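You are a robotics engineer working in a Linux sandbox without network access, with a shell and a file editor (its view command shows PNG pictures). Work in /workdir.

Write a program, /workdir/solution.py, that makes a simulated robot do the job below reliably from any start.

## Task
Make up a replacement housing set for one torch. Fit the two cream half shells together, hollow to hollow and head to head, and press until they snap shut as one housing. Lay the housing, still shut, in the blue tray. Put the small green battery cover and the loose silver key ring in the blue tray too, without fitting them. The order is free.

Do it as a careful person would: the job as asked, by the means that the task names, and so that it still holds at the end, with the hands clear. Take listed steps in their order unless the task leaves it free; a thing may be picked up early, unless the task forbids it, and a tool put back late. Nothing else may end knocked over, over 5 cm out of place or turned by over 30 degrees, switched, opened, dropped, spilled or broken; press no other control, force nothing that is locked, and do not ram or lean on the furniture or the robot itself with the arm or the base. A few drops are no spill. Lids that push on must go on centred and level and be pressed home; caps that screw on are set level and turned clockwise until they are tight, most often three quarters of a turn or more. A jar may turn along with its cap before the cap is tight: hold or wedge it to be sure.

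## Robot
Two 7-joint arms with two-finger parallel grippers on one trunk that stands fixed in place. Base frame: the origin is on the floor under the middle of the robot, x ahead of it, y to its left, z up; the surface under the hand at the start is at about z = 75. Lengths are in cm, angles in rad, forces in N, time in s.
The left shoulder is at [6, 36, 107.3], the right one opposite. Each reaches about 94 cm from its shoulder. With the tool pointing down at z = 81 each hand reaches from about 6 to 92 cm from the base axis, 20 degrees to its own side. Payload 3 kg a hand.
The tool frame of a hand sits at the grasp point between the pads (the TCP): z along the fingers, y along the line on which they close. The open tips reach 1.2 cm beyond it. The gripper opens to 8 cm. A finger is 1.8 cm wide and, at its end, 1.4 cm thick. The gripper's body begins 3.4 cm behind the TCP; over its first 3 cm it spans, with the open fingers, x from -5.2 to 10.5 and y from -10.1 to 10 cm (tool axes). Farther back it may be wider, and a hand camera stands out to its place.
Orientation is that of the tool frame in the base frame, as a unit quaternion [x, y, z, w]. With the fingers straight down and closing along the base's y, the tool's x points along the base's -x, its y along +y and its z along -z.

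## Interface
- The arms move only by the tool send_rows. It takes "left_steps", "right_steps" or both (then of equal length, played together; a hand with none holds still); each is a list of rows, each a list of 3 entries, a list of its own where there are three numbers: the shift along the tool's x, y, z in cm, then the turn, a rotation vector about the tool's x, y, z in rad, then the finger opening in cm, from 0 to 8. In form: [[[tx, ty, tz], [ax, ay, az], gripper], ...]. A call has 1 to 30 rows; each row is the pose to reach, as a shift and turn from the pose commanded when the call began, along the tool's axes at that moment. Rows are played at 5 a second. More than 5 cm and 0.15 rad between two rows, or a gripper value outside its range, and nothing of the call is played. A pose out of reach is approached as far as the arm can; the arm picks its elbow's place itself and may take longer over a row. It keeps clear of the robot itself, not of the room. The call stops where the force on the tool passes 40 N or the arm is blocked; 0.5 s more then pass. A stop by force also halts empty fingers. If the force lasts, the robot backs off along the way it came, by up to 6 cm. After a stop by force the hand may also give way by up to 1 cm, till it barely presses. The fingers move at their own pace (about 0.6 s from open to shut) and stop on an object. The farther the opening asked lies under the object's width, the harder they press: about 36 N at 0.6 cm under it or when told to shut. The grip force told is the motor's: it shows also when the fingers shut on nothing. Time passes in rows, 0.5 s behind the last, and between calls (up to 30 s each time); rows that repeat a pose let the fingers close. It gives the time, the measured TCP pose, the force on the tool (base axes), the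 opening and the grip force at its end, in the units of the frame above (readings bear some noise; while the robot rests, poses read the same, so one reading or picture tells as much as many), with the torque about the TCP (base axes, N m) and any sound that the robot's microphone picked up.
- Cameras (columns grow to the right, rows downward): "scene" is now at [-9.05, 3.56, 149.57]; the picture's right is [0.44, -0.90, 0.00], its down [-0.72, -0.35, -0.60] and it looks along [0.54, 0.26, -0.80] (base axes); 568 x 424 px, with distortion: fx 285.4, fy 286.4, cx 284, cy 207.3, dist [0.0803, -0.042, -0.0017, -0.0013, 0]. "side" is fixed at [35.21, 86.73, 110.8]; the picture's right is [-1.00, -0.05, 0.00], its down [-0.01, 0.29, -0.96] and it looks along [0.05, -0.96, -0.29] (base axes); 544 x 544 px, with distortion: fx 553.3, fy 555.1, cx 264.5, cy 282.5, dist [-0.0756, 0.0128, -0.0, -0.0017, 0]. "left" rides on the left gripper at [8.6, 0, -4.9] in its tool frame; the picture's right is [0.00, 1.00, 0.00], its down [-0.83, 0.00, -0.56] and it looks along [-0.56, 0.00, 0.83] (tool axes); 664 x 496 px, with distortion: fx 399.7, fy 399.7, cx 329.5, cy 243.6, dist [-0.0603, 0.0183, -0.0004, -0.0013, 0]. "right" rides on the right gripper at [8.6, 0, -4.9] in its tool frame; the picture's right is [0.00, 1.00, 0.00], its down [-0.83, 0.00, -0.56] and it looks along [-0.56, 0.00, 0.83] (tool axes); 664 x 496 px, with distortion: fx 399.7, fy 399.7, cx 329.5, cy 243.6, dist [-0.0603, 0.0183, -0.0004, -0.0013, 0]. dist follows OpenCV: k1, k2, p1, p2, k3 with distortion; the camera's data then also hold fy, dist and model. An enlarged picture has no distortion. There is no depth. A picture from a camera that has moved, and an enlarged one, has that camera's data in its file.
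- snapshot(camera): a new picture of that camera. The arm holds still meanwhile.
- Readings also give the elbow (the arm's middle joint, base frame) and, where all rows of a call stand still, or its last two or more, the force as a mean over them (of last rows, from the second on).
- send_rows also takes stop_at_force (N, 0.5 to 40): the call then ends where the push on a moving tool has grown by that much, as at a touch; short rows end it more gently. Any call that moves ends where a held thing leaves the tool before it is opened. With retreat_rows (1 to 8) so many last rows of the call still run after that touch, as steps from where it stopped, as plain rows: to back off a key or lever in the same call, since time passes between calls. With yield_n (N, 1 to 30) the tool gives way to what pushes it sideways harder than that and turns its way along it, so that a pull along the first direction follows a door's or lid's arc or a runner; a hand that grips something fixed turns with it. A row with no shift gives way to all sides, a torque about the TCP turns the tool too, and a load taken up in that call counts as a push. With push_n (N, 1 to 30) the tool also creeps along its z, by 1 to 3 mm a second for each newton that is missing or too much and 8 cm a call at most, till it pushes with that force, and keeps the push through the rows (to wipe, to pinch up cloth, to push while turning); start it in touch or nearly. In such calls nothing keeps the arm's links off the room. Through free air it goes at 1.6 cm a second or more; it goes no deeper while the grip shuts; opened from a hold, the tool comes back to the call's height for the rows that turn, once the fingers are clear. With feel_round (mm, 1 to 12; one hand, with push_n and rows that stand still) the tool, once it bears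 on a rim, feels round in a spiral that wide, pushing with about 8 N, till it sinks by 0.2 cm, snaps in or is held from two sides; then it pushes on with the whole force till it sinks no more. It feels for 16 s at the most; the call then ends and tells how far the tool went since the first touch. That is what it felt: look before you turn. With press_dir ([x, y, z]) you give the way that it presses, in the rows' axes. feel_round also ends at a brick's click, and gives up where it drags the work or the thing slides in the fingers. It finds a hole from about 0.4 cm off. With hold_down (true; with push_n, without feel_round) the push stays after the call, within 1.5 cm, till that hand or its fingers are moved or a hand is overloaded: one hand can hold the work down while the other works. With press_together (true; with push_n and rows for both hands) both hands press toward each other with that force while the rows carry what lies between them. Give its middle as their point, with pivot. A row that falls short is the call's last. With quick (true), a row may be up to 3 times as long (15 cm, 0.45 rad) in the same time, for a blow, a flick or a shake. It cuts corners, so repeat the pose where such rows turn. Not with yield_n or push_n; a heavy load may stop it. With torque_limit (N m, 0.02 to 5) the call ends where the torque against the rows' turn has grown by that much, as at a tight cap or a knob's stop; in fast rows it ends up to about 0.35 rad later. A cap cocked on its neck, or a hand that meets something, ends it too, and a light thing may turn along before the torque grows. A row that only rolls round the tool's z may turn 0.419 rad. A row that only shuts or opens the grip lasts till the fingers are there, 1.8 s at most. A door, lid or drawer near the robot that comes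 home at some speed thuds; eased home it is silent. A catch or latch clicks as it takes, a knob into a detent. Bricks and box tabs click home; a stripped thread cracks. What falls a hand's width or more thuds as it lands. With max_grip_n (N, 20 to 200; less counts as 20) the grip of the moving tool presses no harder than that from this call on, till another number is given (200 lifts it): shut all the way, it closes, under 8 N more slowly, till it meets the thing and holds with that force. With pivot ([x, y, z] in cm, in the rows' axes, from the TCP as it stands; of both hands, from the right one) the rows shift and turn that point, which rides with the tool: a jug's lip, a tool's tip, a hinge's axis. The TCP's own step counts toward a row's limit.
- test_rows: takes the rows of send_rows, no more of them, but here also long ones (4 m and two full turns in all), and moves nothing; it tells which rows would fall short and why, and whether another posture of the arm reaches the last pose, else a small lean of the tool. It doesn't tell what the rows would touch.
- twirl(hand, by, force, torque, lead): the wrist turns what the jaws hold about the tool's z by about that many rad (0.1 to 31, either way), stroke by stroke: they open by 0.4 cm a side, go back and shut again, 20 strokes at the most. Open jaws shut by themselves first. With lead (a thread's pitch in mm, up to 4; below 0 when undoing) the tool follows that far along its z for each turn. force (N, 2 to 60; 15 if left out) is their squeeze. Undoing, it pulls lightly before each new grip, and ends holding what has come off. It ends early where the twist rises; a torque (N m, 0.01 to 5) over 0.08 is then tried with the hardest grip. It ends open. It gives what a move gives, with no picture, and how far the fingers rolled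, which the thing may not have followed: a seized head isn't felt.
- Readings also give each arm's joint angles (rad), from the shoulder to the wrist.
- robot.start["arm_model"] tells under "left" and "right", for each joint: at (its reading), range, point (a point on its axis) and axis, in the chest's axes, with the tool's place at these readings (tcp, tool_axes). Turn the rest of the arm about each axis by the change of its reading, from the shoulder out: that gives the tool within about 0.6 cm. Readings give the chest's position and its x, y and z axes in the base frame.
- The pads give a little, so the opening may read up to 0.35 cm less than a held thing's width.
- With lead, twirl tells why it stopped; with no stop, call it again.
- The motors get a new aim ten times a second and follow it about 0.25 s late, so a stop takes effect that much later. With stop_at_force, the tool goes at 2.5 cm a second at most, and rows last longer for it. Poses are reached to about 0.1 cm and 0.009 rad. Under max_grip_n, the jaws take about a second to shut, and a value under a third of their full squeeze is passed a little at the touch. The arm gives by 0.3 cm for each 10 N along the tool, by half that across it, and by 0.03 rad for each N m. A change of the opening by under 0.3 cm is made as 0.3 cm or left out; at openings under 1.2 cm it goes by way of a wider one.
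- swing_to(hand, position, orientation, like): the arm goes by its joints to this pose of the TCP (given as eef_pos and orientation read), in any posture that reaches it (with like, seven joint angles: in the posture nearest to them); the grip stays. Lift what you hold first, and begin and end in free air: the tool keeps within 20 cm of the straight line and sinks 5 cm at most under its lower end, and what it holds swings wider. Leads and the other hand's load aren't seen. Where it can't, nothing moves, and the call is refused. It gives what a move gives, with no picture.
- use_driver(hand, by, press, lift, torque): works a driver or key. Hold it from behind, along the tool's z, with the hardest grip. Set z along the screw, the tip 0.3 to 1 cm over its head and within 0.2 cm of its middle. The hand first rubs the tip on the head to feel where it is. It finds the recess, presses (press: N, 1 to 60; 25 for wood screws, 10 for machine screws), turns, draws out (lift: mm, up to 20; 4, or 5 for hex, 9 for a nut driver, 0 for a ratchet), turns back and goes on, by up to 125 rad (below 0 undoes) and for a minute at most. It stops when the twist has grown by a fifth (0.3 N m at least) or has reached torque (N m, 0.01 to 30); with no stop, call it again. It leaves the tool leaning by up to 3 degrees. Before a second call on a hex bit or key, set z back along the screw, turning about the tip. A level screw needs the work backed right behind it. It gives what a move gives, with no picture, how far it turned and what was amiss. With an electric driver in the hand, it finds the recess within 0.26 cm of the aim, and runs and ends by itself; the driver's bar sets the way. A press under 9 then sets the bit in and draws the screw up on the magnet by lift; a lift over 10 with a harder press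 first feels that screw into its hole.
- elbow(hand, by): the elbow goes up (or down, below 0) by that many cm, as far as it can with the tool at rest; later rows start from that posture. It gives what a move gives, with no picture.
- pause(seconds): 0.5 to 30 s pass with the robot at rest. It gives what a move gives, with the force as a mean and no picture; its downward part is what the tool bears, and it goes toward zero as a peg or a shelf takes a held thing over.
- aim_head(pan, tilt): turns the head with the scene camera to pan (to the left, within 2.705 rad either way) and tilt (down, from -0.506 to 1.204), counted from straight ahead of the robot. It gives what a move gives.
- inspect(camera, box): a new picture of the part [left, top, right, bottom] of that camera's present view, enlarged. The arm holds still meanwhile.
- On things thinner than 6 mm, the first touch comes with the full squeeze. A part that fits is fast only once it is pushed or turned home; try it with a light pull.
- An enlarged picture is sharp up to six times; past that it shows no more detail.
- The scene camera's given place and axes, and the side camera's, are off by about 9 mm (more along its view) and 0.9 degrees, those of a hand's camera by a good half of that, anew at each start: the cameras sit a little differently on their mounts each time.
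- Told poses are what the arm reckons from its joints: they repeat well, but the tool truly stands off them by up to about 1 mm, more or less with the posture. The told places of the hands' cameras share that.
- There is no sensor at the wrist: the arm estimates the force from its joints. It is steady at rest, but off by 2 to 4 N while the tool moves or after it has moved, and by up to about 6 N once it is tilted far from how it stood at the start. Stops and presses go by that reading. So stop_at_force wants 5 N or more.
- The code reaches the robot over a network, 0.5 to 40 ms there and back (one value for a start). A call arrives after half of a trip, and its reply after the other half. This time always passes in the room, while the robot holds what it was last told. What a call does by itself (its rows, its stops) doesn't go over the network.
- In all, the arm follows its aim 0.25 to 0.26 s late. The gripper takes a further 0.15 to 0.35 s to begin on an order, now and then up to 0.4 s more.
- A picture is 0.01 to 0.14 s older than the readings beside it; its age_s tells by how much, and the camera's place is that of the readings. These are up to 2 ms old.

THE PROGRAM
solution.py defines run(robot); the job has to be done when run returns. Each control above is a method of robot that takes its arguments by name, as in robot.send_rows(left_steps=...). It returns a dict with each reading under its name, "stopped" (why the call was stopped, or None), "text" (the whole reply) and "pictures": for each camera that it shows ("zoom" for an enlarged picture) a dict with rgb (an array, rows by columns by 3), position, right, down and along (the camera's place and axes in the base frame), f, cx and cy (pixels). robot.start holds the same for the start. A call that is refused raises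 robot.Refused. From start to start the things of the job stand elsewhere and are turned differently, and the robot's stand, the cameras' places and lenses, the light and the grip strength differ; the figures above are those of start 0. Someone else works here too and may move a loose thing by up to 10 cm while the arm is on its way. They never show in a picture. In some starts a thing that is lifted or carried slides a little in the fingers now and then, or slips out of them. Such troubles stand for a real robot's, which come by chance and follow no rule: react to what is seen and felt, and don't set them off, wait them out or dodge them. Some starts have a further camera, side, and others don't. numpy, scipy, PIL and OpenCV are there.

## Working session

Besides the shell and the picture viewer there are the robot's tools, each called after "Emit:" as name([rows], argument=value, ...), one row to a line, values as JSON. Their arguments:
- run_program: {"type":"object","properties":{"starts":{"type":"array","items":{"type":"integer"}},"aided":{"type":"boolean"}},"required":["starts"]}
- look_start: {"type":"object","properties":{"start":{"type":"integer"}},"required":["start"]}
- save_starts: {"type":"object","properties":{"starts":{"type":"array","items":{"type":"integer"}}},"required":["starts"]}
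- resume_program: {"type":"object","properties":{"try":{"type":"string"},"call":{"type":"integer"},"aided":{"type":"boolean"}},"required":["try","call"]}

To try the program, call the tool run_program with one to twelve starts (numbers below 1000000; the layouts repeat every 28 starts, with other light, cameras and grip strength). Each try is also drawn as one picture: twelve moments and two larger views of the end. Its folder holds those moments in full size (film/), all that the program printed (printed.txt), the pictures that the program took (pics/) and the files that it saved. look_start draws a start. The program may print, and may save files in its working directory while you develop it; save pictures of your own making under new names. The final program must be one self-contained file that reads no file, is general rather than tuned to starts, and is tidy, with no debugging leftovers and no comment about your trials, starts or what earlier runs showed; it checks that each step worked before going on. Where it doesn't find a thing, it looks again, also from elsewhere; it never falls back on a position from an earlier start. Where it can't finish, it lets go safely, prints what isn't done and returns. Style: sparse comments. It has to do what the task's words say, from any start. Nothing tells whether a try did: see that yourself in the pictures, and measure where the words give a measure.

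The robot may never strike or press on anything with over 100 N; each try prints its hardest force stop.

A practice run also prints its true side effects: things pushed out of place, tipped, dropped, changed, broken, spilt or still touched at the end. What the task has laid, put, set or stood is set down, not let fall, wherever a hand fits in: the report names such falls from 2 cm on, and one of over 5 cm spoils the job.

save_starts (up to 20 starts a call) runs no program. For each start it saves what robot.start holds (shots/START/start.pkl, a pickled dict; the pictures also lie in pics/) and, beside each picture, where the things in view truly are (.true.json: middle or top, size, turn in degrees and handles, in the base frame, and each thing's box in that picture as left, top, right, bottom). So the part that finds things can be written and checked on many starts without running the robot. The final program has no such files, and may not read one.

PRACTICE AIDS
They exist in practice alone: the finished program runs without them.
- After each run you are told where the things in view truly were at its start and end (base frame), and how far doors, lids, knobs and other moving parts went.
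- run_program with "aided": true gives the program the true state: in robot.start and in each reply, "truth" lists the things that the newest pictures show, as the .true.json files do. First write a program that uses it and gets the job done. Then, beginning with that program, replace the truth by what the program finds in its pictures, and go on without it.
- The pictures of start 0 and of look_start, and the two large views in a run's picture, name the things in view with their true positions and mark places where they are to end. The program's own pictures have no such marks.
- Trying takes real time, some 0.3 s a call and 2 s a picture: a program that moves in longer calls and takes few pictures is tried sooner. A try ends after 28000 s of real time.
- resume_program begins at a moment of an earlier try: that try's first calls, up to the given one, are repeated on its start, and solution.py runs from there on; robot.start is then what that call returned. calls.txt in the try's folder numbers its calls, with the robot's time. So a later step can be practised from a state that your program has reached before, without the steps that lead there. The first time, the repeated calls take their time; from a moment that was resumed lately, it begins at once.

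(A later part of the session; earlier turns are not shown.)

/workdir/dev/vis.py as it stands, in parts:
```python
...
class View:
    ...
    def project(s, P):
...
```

View /workdir/dev/m.png

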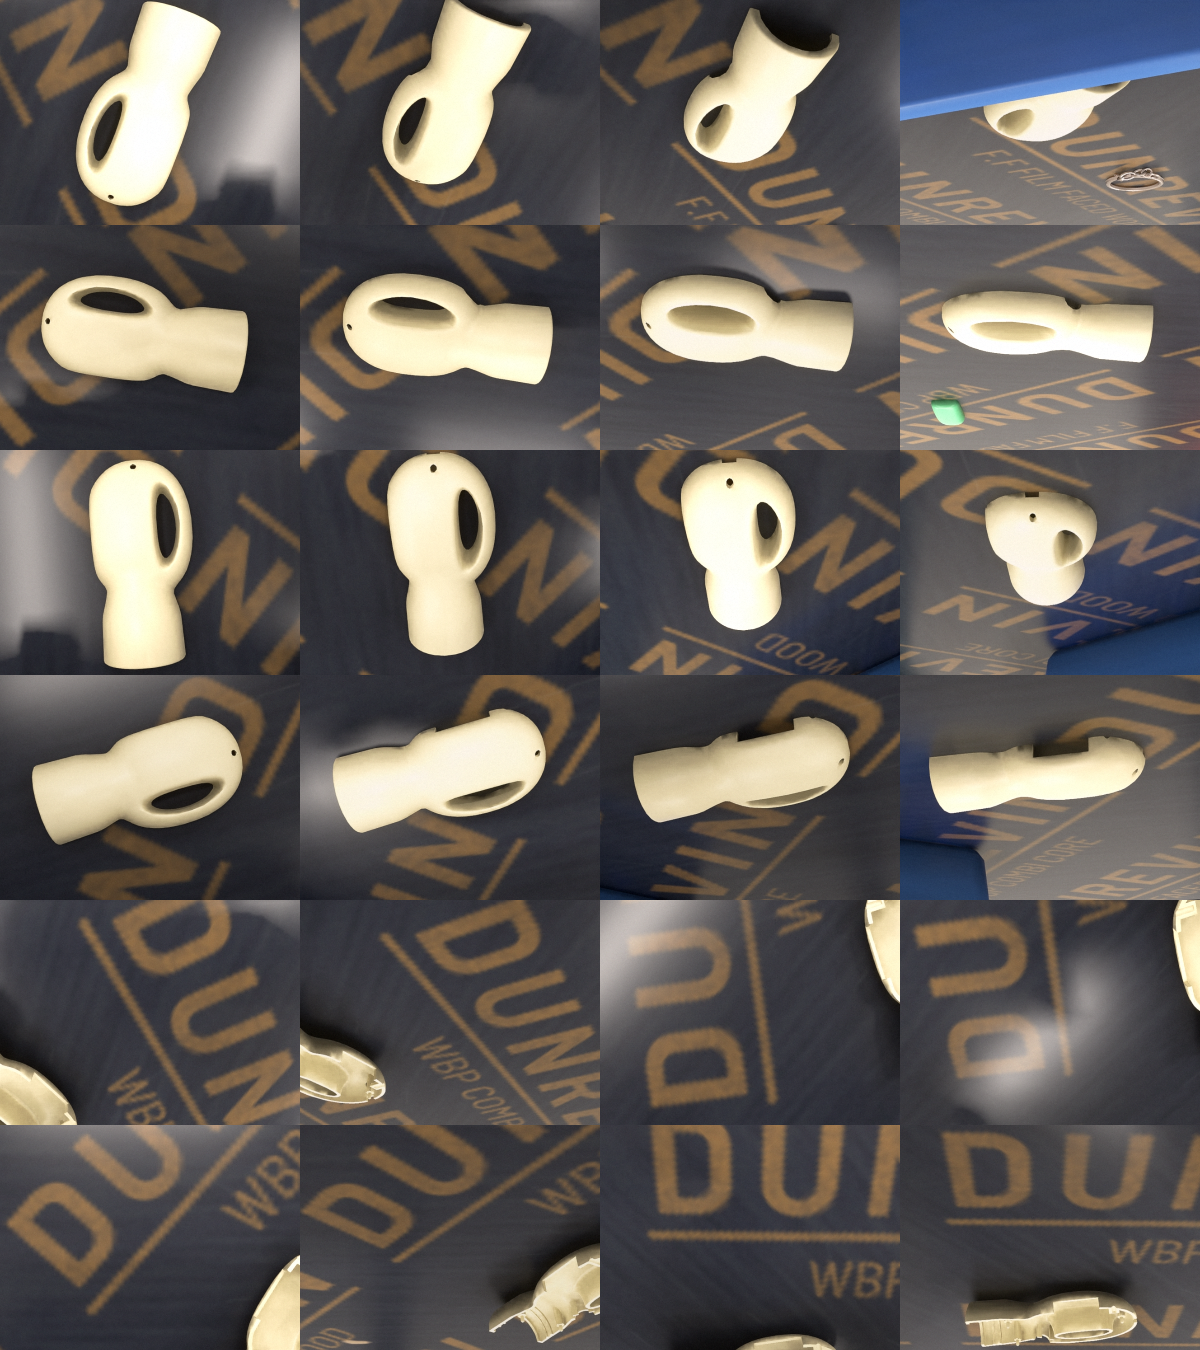

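```bash
cd /workdir; cat > dev/shell.py <<'E'
from vis import *
from scipy.interpolate import CubicSpline, PchipInterpolator
from scipy.spatial import cKDTree
POLAR = np.radians([2, 15, 30, 45, 60, 75])
STATIONS = np.array([-1.7, -1.3, -.9, -.5, -.15, .15, .4, .6, .8, 1.0, 1.25, 1.5, 1.8, 2.2, 2.6, 2.95, 3.13])
NR, NA = len(POLAR) + len(STATIONS), 13
UP = 4
def frame():
    u = np.linspace(0, NR - 1, UP * (NR - 1) + 1)
    th = np.linspace(0, np.pi, UP * (NA - 1) + 1)
    phi = np.interp(u, np.arange(len(POLAR) + 1), np.r_[POLAR, np.pi / 2])[:, None]
    x = np.interp(u, len(POLAR) + np.arange(len(STATIONS)), STATIONS)[:, None]
    O = np.stack(np.broadcast_arrays(x, -.15 + 0 * th, 0.), -1)
    D = np.stack(np.broadcast_arrays(-np.cos(phi), np.sin(phi) * np.cos(th), np.sin(phi) * np.sin(th)), -1)
    A = CubicSpline(np.arange(NR), np.eye(NR))(u)
    B = CubicSpline(np.linspace(0, np.pi, NA), np.eye(NA))(th)
    return O, D, A, B
O, D, A, B = frame()
def surface(r):
    S = O + D * (A @ r @ B.T)[..., None]
    lip = S[-1:] - .15 * D[-1:]
    return np.concatenate([S, np.repeat(lip, 2, 0)])
def solid(S):
    x, y, z = S[..., 0], S[..., 1], S[..., 2]
    z = abs(z)
    return ~(((x > -2.3) & (x < 0.0) & (y < -.5) & (z < .7)) | ((x < -2.9) & (abs(y + .1) < .3) & (z < .3)) | ((x > 0.1) & (x < 1.0) & (y > .4) & (z < .4)) | ((x < -2.4) & (x > -2.9) & (y < -.5) & (z < .2)))
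def outline(view, W, ok, n=260):
    uv = view.project(W)
    lo = uv.reshape(-1, 2).min(0); span = np.ptp(uv.reshape(-1, 2), axis=0).max()
    k = 300 / span
    q = (uv - lo) * k + 10
    m = np.zeros((320, 320), np.uint8)
    c = (q[::2, ::2] * 16).round().astype(np.int32)
    for quad in np.stack([c[:-1, :-1], c[1:, :-1], c[1:, 1:], c[:-1, 1:]], 2).reshape(-1, 4, 2):
        cv2.fillConvexPoly(m, quad, 255, 8, 4)
    C = max(cv2.findContours(m, cv2.RETR_EXTERNAL, cv2.CHAIN_APPROX_NONE)[0], key=len)[:, 0].astype(float)
    T = sum(np.roll(C, -d, 0) - np.roll(C, d, 0) for d in (2, 3, 4, 5))
    N = np.c_[-T[:, 1], T[:, 0]] / np.linalg.norm(T, axis=1)[:, None]
    sel = np.linspace(0, len(C) - 1, n).astype(int)
    C, N = C[sel], N[sel]
    q = q.reshape(-1, 2)
    d, idx = cKDTree(q).query(C, 12)
    rel = q[idx] - C[:, None]
    out = np.einsum('ijk,ik->ij', rel, N)
    best = (out - .02 * d ** 2).argmax(1)
    i = np.arange(n)
    keep = (d[i, best] < 4) & (out[i, best] > -1.5) & ok.ravel()[idx[i, best]]
    idx, N = idx[i, best][keep], N[keep]
    idx, first = np.unique(idx, return_index=True)
    return idx, N[first]
def cream(view):
    if not hasattr(view, 'cream'):
        f = view.rgb.astype(np.float32)
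        view.cream = cv2.GaussianBlur(f @ np.float32([-.45, 1.4, -.5]), (0, 0), 1.0)
    return view.cream
def edges(view, uv, N, reach):
    s = np.arange(-int(reach) - 3, int(reach) + 4)
    P = (uv[:, None] + s[None, :, None] * N[:, None]).astype(np.float32)
    v = cv2.remap(cream(view), P[..., 0], P[..., 1], cv2.INTER_LINEAR, borderMode=cv2.BORDER_REPLICATE)
    g = v[:, :-2] - v[:, 2:]
    j = (g * np.exp(-.5 * (s[1:-1] / (1.2 * reach)) ** 2))[:, 1:-1].argmax(1) + 1
    i = np.arange(len(g))
    a, b, c = g[i, j - 1], g[i, j], g[i, j + 1]
    off = s[1:-1][j] + np.clip(.5 * (a - c) / np.minimum(a - 2 * b + c, -1e-3), -1, 1)
    h, w = view.rgb.shape[:2]
    E = uv + off[:, None] * N
    return E, b * ((E > 3) & (E < [w - 4, h - 4])).all(1)
E
cat > dev/build.py <<'E'
import sys,pickle,time; sys.path.insert(0,'dev')
from shell import *
import scipy.sparse as sp
np.set_printoptions(suppress=True,linewidth=170,precision=3)
mount=np.array([0.1977,0.1228,0.5071,0.001,-0.0019,0.0041])
o=[v for v in pickle.load(open('runs/012_start0/views.pkl','rb')) if v[0][0]=='m']
views=[View(z,mount) for n,y,e,z in o if not (e==20 and y<-.5)]
R=Rot.from_euler('z',90,degrees=True).as_matrix(); t=np.array([47.8,2.0,75.0])
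r=np.full((NR,NA),1.25); r[:11]=1.45; r[3:11,:3]=1.65; r[4:11,4:10]=1.25; r[13:16]=1.1
offs=np.zeros((len(views),2))
def d2(n): return np.diff(np.eye(n),2,axis=0)
Lr=np.vstack([np.kron(d2(NR),np.eye(NA)),np.kron(np.eye(NR),d2(NA))])
for it,reach in enumerate([.4,.4,.3,.2,.15,.1,.08,.06,.06,.05,.05,.05]):
    S=surface(r); W=S@R.T+t; ok=solid(S); ok[-2:]=False
    Js,rs=[],[]; xe=[]
    for k,v in enumerate(views):
        idx,N=outline(v,W,ok)
        P=W.reshape(-1,3)[idx]; uv=v.project(P)+offs[k]
        px=v.K[0,0]/np.linalg.norm(P-v.c,axis=1).mean()
        E,st=edges(v,uv,N,reach*px)
        e=((E-uv)*N).sum(1)/px
        i,j=np.unravel_index(idx,S.shape[:2])
        dr=((v.project(P+.01*D[i,j]@R.T)-v.project(P))*N).sum(1)/.01/px
        w=np.sqrt(np.clip(st/15,0,1)/(1+(e/(reach/3))**2))
        J=np.zeros((len(idx),NR*NA+2*len(views)))
        J[:,:NR*NA]=dr[:,None]*(A[i][:,:,None]*B[j][:,None,:]).reshape(len(idx),-1)
        J[:,NR*NA+2*k:NR*NA+2*k+2]=N
        Js.append(J*w[:,None]); rs.append(e*w); v.px=px
        m=i>=S.shape[0]-3
        xe+=list((e/(((v.project(P+.01*R[:,0])-v.project(P))*N).sum(1)/.01/px))[m&(abs(dr)<.45)&(st>10)])
    J=np.vstack(Js); e=np.concatenate(rs)
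    lam=.35
    H=J.T@J; g=J.T@e
    H[:NR*NA,:NR*NA]+=lam**2*Lr.T@Lr+1e-3*np.eye(NR*NA); g[:NR*NA]-=lam**2*Lr.T@Lr@r.ravel()
    pxs=np.array([v.px for v in views])[:,None]
    mu=10 if it>3 else 1e3
    H[NR*NA:,NR*NA:]+=mu*np.eye(2*len(views)); g[NR*NA:]-=mu*(offs/pxs).ravel()
    x=np.linalg.solve(H,g); r+=x[:NR*NA].reshape(NR,NA); offs+=x[NR*NA:].reshape(-1,2)*pxs
    print(it,len(e),np.median(abs(e)).round(4),np.percentile(abs(e),90).round(4),(offs/pxs).std().round(4),'end',np.median(xe).round(4))
np.save('dev/r.npy',r); print(r)
S=surface(r); print(S.reshape(-1,3).min(0),S.reshape(-1,3).max(0))
ims=[]
for k in range(0,len(views),4):
    k=min(k+(k//4)%4,len(views)-1); v=views[k]; im=v.rgb[:,:,::-1].copy(); W=S@R.T+t
    idx,N=outline(v,W,solid(S))
    for p in v.project(W.reshape(-1,3)[idx])+offs[k]: cv2.circle(im,tuple((p*16).astype(int)),20,(0,0,255),-1,16,4)
    ims.append(cv2.resize(im,(440,330)))
cv2.imwrite('dev/m.png',np.vstack([np.hstack(ims[i:i+3]) for i in range(0,9,3)]))
E
python3 dev/build.py
```

```text
0 7606 0.0467 0.0985 0.001 end 0.0226
1 7672 0.0172 0.0445 0.0012 end 0.0059
2 7690 0.0129 0.0308 0.0012 end 0.006
3 7685 0.0123 0.0284 0.0011 end 0.0057
4 7677 0.012 0.0265 0.0144 end 0.007
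5 7730 0.0032 0.0096 0.0153 end 0.0029
6 7706 0.0027 0.0082 0.0153 end 0.0027
7 7725 0.0027 0.0079 0.0152 end 0.0027
8 7713 0.0028 0.008 0.0151 end 0.0028
9 7709 0.0027 0.0076 0.0149 end 0.0027
10 7691 0.0028 0.0078 0.0149 end 0.0026
11 7715 0.0028 0.0078 0.0149 end 0.0027
[[1.459 1.476 1.502 1.529 1.551 1.563 1.565 1.559 1.544 1.524 1.503 1.486 1.467]
 [1.528 1.526 1.523 1.507 1.492 1.475 1.466 1.46  1.461 1.464 1.466 1.471 1.457]
 [1.595 1.583 1.544 1.486 1.422 1.374 1.352 1.351 1.37  1.402 1.431 1.443 1.449]
 [1.639 1.62  1.544 1.439 1.335 1.262 1.226 1.233 1.269 1.321 1.381 1.418 1.421]
 [1.676 1.646 1.541 1.394 1.265 1.181 1.145 1.155 1.201 1.268 1.348 1.404 1.391]
 [1.713 1.684 1.547 1.347 1.227 1.145 1.112 1.121 1.17  1.251 1.343 1.408 1.427]
 [1.789 1.749 1.593 1.353 1.223 1.134 1.105 1.126 1.192 1.287 1.384 1.441 1.482]
 [1.841 1.804 1.635 1.374 1.221 1.132 1.11  1.145 1.228 1.332 1.43  1.477 1.515]
 [1.849 1.815 1.643 1.374 1.222 1.132 1.114 1.154 1.239 1.339 1.442 1.486 1.508]
 [1.83  1.793 1.628 1.369 1.217 1.126 1.105 1.142 1.223 1.321 1.427 1.456 1.457]
 [1.776 1.734 1.582 1.347 1.201 1.109 1.081 1.11  1.183 1.271 1.374 1.392 1.369]
 [1.697 1.648 1.505 1.305 1.172 1.081 1.05  1.061 1.118 1.194 1.308 1.339 1.315]
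 [1.622 1.546 1.407 1.237 1.114 1.048 1.024 1.03  1.055 1.116 1.204 1.259 1.264]
 [1.484 1.424 1.298 1.148 1.064 1.026 1.013 1.016 1.02  1.044 1.098 1.144 1.154]
 [1.308 1.261 1.162 1.076 1.046 1.03  1.025 1.019 1.013 1.01  1.022 1.034 1.037]
 [1.145 1.125 1.1   1.079 1.074 1.068 1.063 1.052 1.043 1.035 1.035 1.032 1.031]
 [1.151 1.157 1.145 1.139 1.135 1.131 1.123 1.112 1.102 1.094 1.095 1.092 1.091]
 [1.224 1.229 1.217 1.213 1.206 1.199 1.189 1.184 1.175 1.167 1.169 1.162 1.168]
 [1.291 1.291 1.28  1.274 1.269 1.255 1.243 1.246 1.239 1.231 1.23  1.226 1.228]
 [1.31  1.314 1.302 1.298 1.292 1.28  1.277 1.271 1.266 1.254 1.256 1.252 1.248]
 [1.326 1.329 1.317 1.314 1.308 1.298 1.295 1.286 1.281 1.271 1.271 1.267 1.261]
 [1.339 1.351 1.334 1.331 1.327 1.317 1.311 1.31  1.301 1.295 1.295 1.287 1.274]
 [1.336 1.331 1.331 1.327 1.317 1.306 1.296 1.29  1.282 1.275 1.27  1.269 1.255]]
[-3.265 -1.667  0.   ] [3.13  1.7   1.312]
```

View /workdir/dev/m.png

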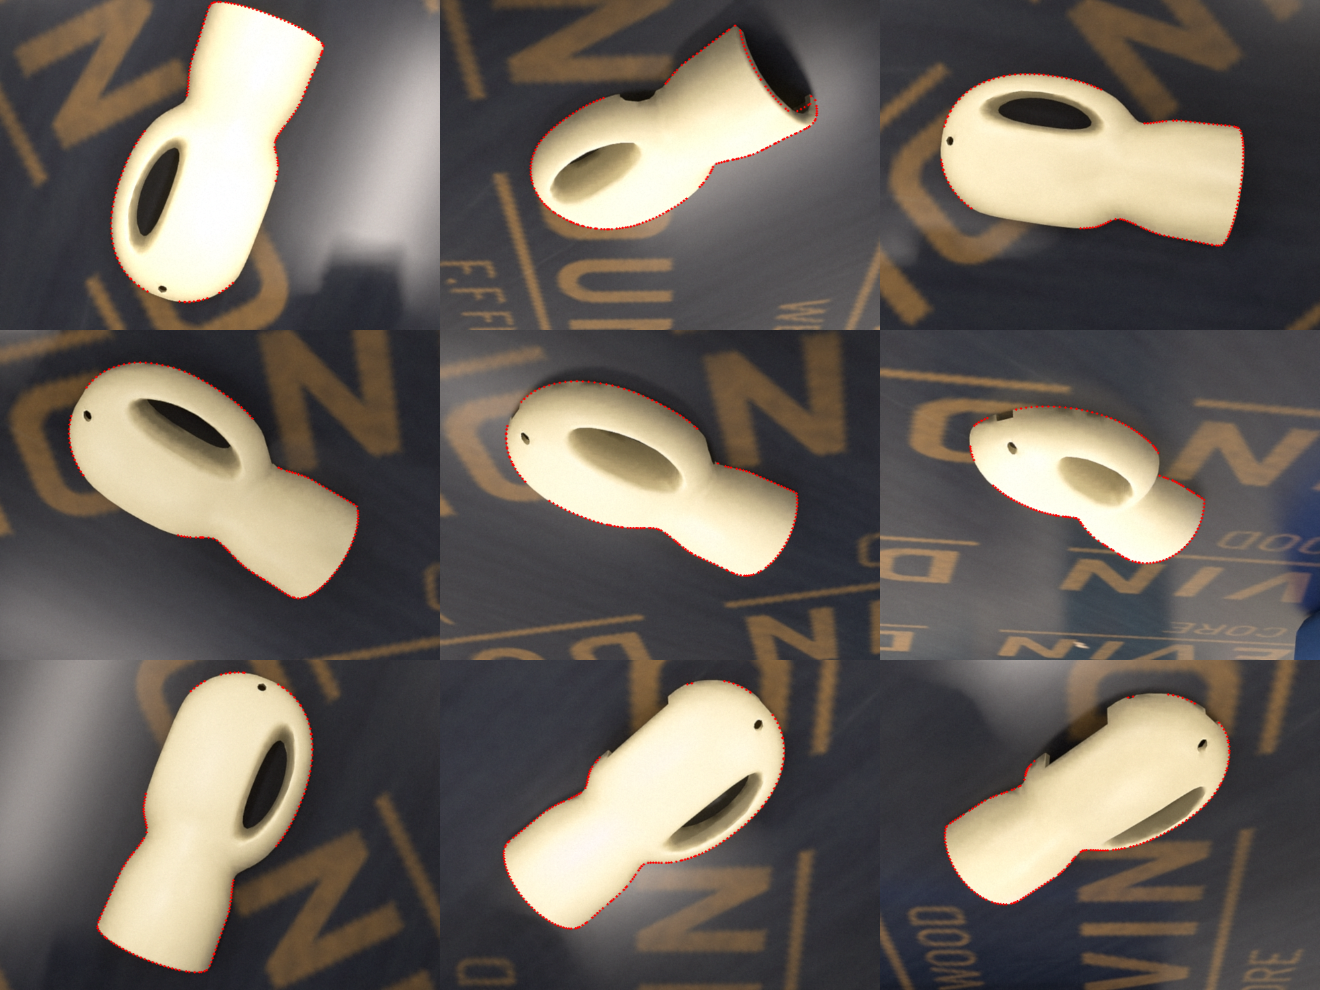

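```bash
cd /workdir; python3 - <<'E'
s=open('dev/shell.py').read()
i=s.index('def surface'); j=s.index('def outline')
s=s[:i]+'''def surface(r):
    S = O + D * (A @ r @ B.T)[..., None]
    for ring in S:
        cut = (ring[:, 1] < -.5) & (ring[:, 2] < NOTCH[2])
        if NOTCH[0] < ring[-1, 0] < NOTCH[1]:
            k = np.flatnonzero(cut)[0]
            ring[k:] = ring[k] + (ring[k - 1] - ring[k]) * (NOTCH[2] - ring[k, 2]) / (ring[k - 1, 2] - ring[k, 2])
    lip = S[-1:] - .17 * D[-1:]
    return np.concatenate([S, np.repeat(lip, 2, 0)])
NOTCH = (-2.05, -.2, .55)
def solid(S):
    x, y, z = S[..., 0], S[..., 1], S[..., 2]
    z = abs(z)
    return ~(((np.minimum(abs(x - NOTCH[0]), abs(x - NOTCH[1])) < .15) & (y < -.5) & (z < .6)) | ((x < -2.9) & (abs(y + .1) < .28) & (z < .22)) | ((x > 0.1) & (x < 1.0) & (y > .4) & (z < .35)) | ((x < -2.45) & (x > -2.8) & (y < -.5) & (z < .15)))
'''+s[j:]+'''
def fit(views, S, R, t, reaches=(.4, .3, .2, .1, .06, .05), sig=(1, 1, 1, .3, .3, .3), hide=None):
    ok = solid(S); V = S.reshape(-1, 3)
    R0, t0 = R, t
    for reach in reaches:
        W = S @ R.T + t
        Js, es, ws, sts = [], [], [], []
        for v in views:
            idx, N = outline(v, W, ok if hide is None else ok & ~hide(W))
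            P = W.reshape(-1, 3)[idx]; uv = v.project(P)
            px = v.K[0, 0] / np.linalg.norm(t - v.c)
            E, st = edges(v, uv, N, reach * px)
            G = np.stack([((v.project(P + .01 * a) - uv) * N).sum(1) for a in np.eye(3)], 1) / .01 / px
            Js.append(np.c_[G, np.cross(P - t, G)]); es.append(((E - uv) * N).sum(1) / px); sts.append(st)
        J, e, st = np.vstack(Js), np.concatenate(es), np.concatenate(sts)
        x = np.zeros(6); x0 = np.r_[t - t0, Rot.from_matrix(R @ R0.T).as_rotvec()]
        prior = (.05 / np.array(sig)) ** 2
        for _ in range(5):
            w = np.clip(st / 12, 0, 1) / (1 + ((e - J @ x) / (reach / 3)) ** 2)
            x = np.linalg.solve(J.T @ (J * w[:, None]) + np.diag(prior), J.T @ (w * e) - prior * x0)
        t = t + x[:3]; R = Rot.from_rotvec(x[3:]).as_matrix() @ R
    return R, t, np.mean((abs(e - J @ x) < .03) & (st > 4))
def draw(v, S, R, t):
    im = v.rgb[:, :, ::-1].copy(); W = S @ R.T + t
    idx, N = outline(v, W, solid(S))
    for p in v.project(W.reshape(-1, 3)[idx]): cv2.circle(im, tuple((p * 16).astype(int)), 20, (0, 0, 255), -1, 16, 4)
    return im
'''
open('dev/shell.py','w').write(s)
s=open('dev/build.py').read()
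s=s.replace("Lr=np.vstack([","Lr=np.vstack([60*np.kron(np.eye(NR)[:1],np.diff(np.eye(NA),axis=0)),")
s=s.replace("        dr=((v","        j=np.where((j>30)&(abs(S[i,j,2]-NOTCH[2])<1e-6),np.argmax(abs(S[i,:,2]-NOTCH[2])<1e-6,axis=1),j)\n        dr=((v")
s=s.replace("print(r)","").replace("    print(it,","    if it>9: print(it,")
open('dev/build.py','w').write(s)
E
python3 dev/build.py; cat > dev/t3.py <<'E'
import sys,pickle,time; sys.path.insert(0,'dev')
from shell import *
np.set_printoptions(suppress=True,linewidth=170,precision=3)
mount=np.array([0.1977,0.1228,0.5071,0.001,-0.0019,0.0041])
S=surface(np.load('dev/r.npy')); L=S*[1,1,-1]
o=pickle.load(open('runs/003_start0/views.pkl','rb'))
vs=[View(z,mount) for *_,z in o[:5]]
R0=Rot.from_euler('z',148,degrees=True).as_matrix(); t0=np.array([42.2,-9.7,76.2])
for sel in ([0,1,2,3,4],[0],[1],[2],[3],[4],[0,2],[0,1],[2,3]):
    t1=time.time(); R,t,q=fit([vs[i] for i in sel],L,R0,t0)
    print(sel,t,Rot.from_matrix(R).as_euler('ZYX',degrees=True),round(q,2),(L@R.T+t)[...,2].min().round(3),round(time.time()-t1,2))
    if len(sel)==5: ims=[cv2.resize(draw(v,L,R,t),(440,330)) for v in vs]
o=[v for v in pickle.load(open('runs/012_start0/views.pkl','rb')) if v[0][0]=='m']
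R=Rot.from_euler('z',90,degrees=True).as_matrix(); t=np.array([47.8,2.0,75.0])
ims+=[cv2.resize(draw(View(o[k][3],mount),S,R,t),(440,330)) for k in (38,39,42,26)]
cv2.imwrite('dev/m.png',np.vstack([np.hstack(ims[i:i+3]) for i in range(0,9,3)]))
E
python3 dev/t3.py
```

```text
10 8765 0.003 0.0087 0.0157 end 0.0025
11 8738 0.0029 0.0087 0.0157 end 0.0024
[-3.203 -1.499  0.   ] [3.13  1.698 1.321]
[0, 1, 2, 3, 4] [42.162 -9.649 76.254] [147.75   -2.619  -2.497] 0.64 75.072 0.14
[0] [42.157 -9.653 76.289] [147.64   -2.54   -3.271] 0.99 75.109 0.03
[1] [42.17  -9.644 76.199] [147.626  -1.691  -3.409] 0.91 74.975 0.03
[2] [42.133 -9.658 76.295] [147.974  -2.717   2.323] 0.66 75.101 0.03
[3] [42.191 -9.688 76.192] [147.661  -1.671  -3.339] 0.97 74.967 0.02
[4] [42.488 -9.665 75.95 ] [147.574  -1.811  -0.629] 0.6 74.725 0.03
[0, 2] [42.163 -9.646 76.301] [147.778  -2.855  -1.54 ] 0.77 75.111 0.05
[0, 1] [42.151 -9.646 76.248] [147.735  -2.182  -2.692] 0.93 75.048 0.05
[2, 3] [42.186 -9.64  76.282] [147.384  -2.992  -2.697] 0.73 75.089 0.06
```

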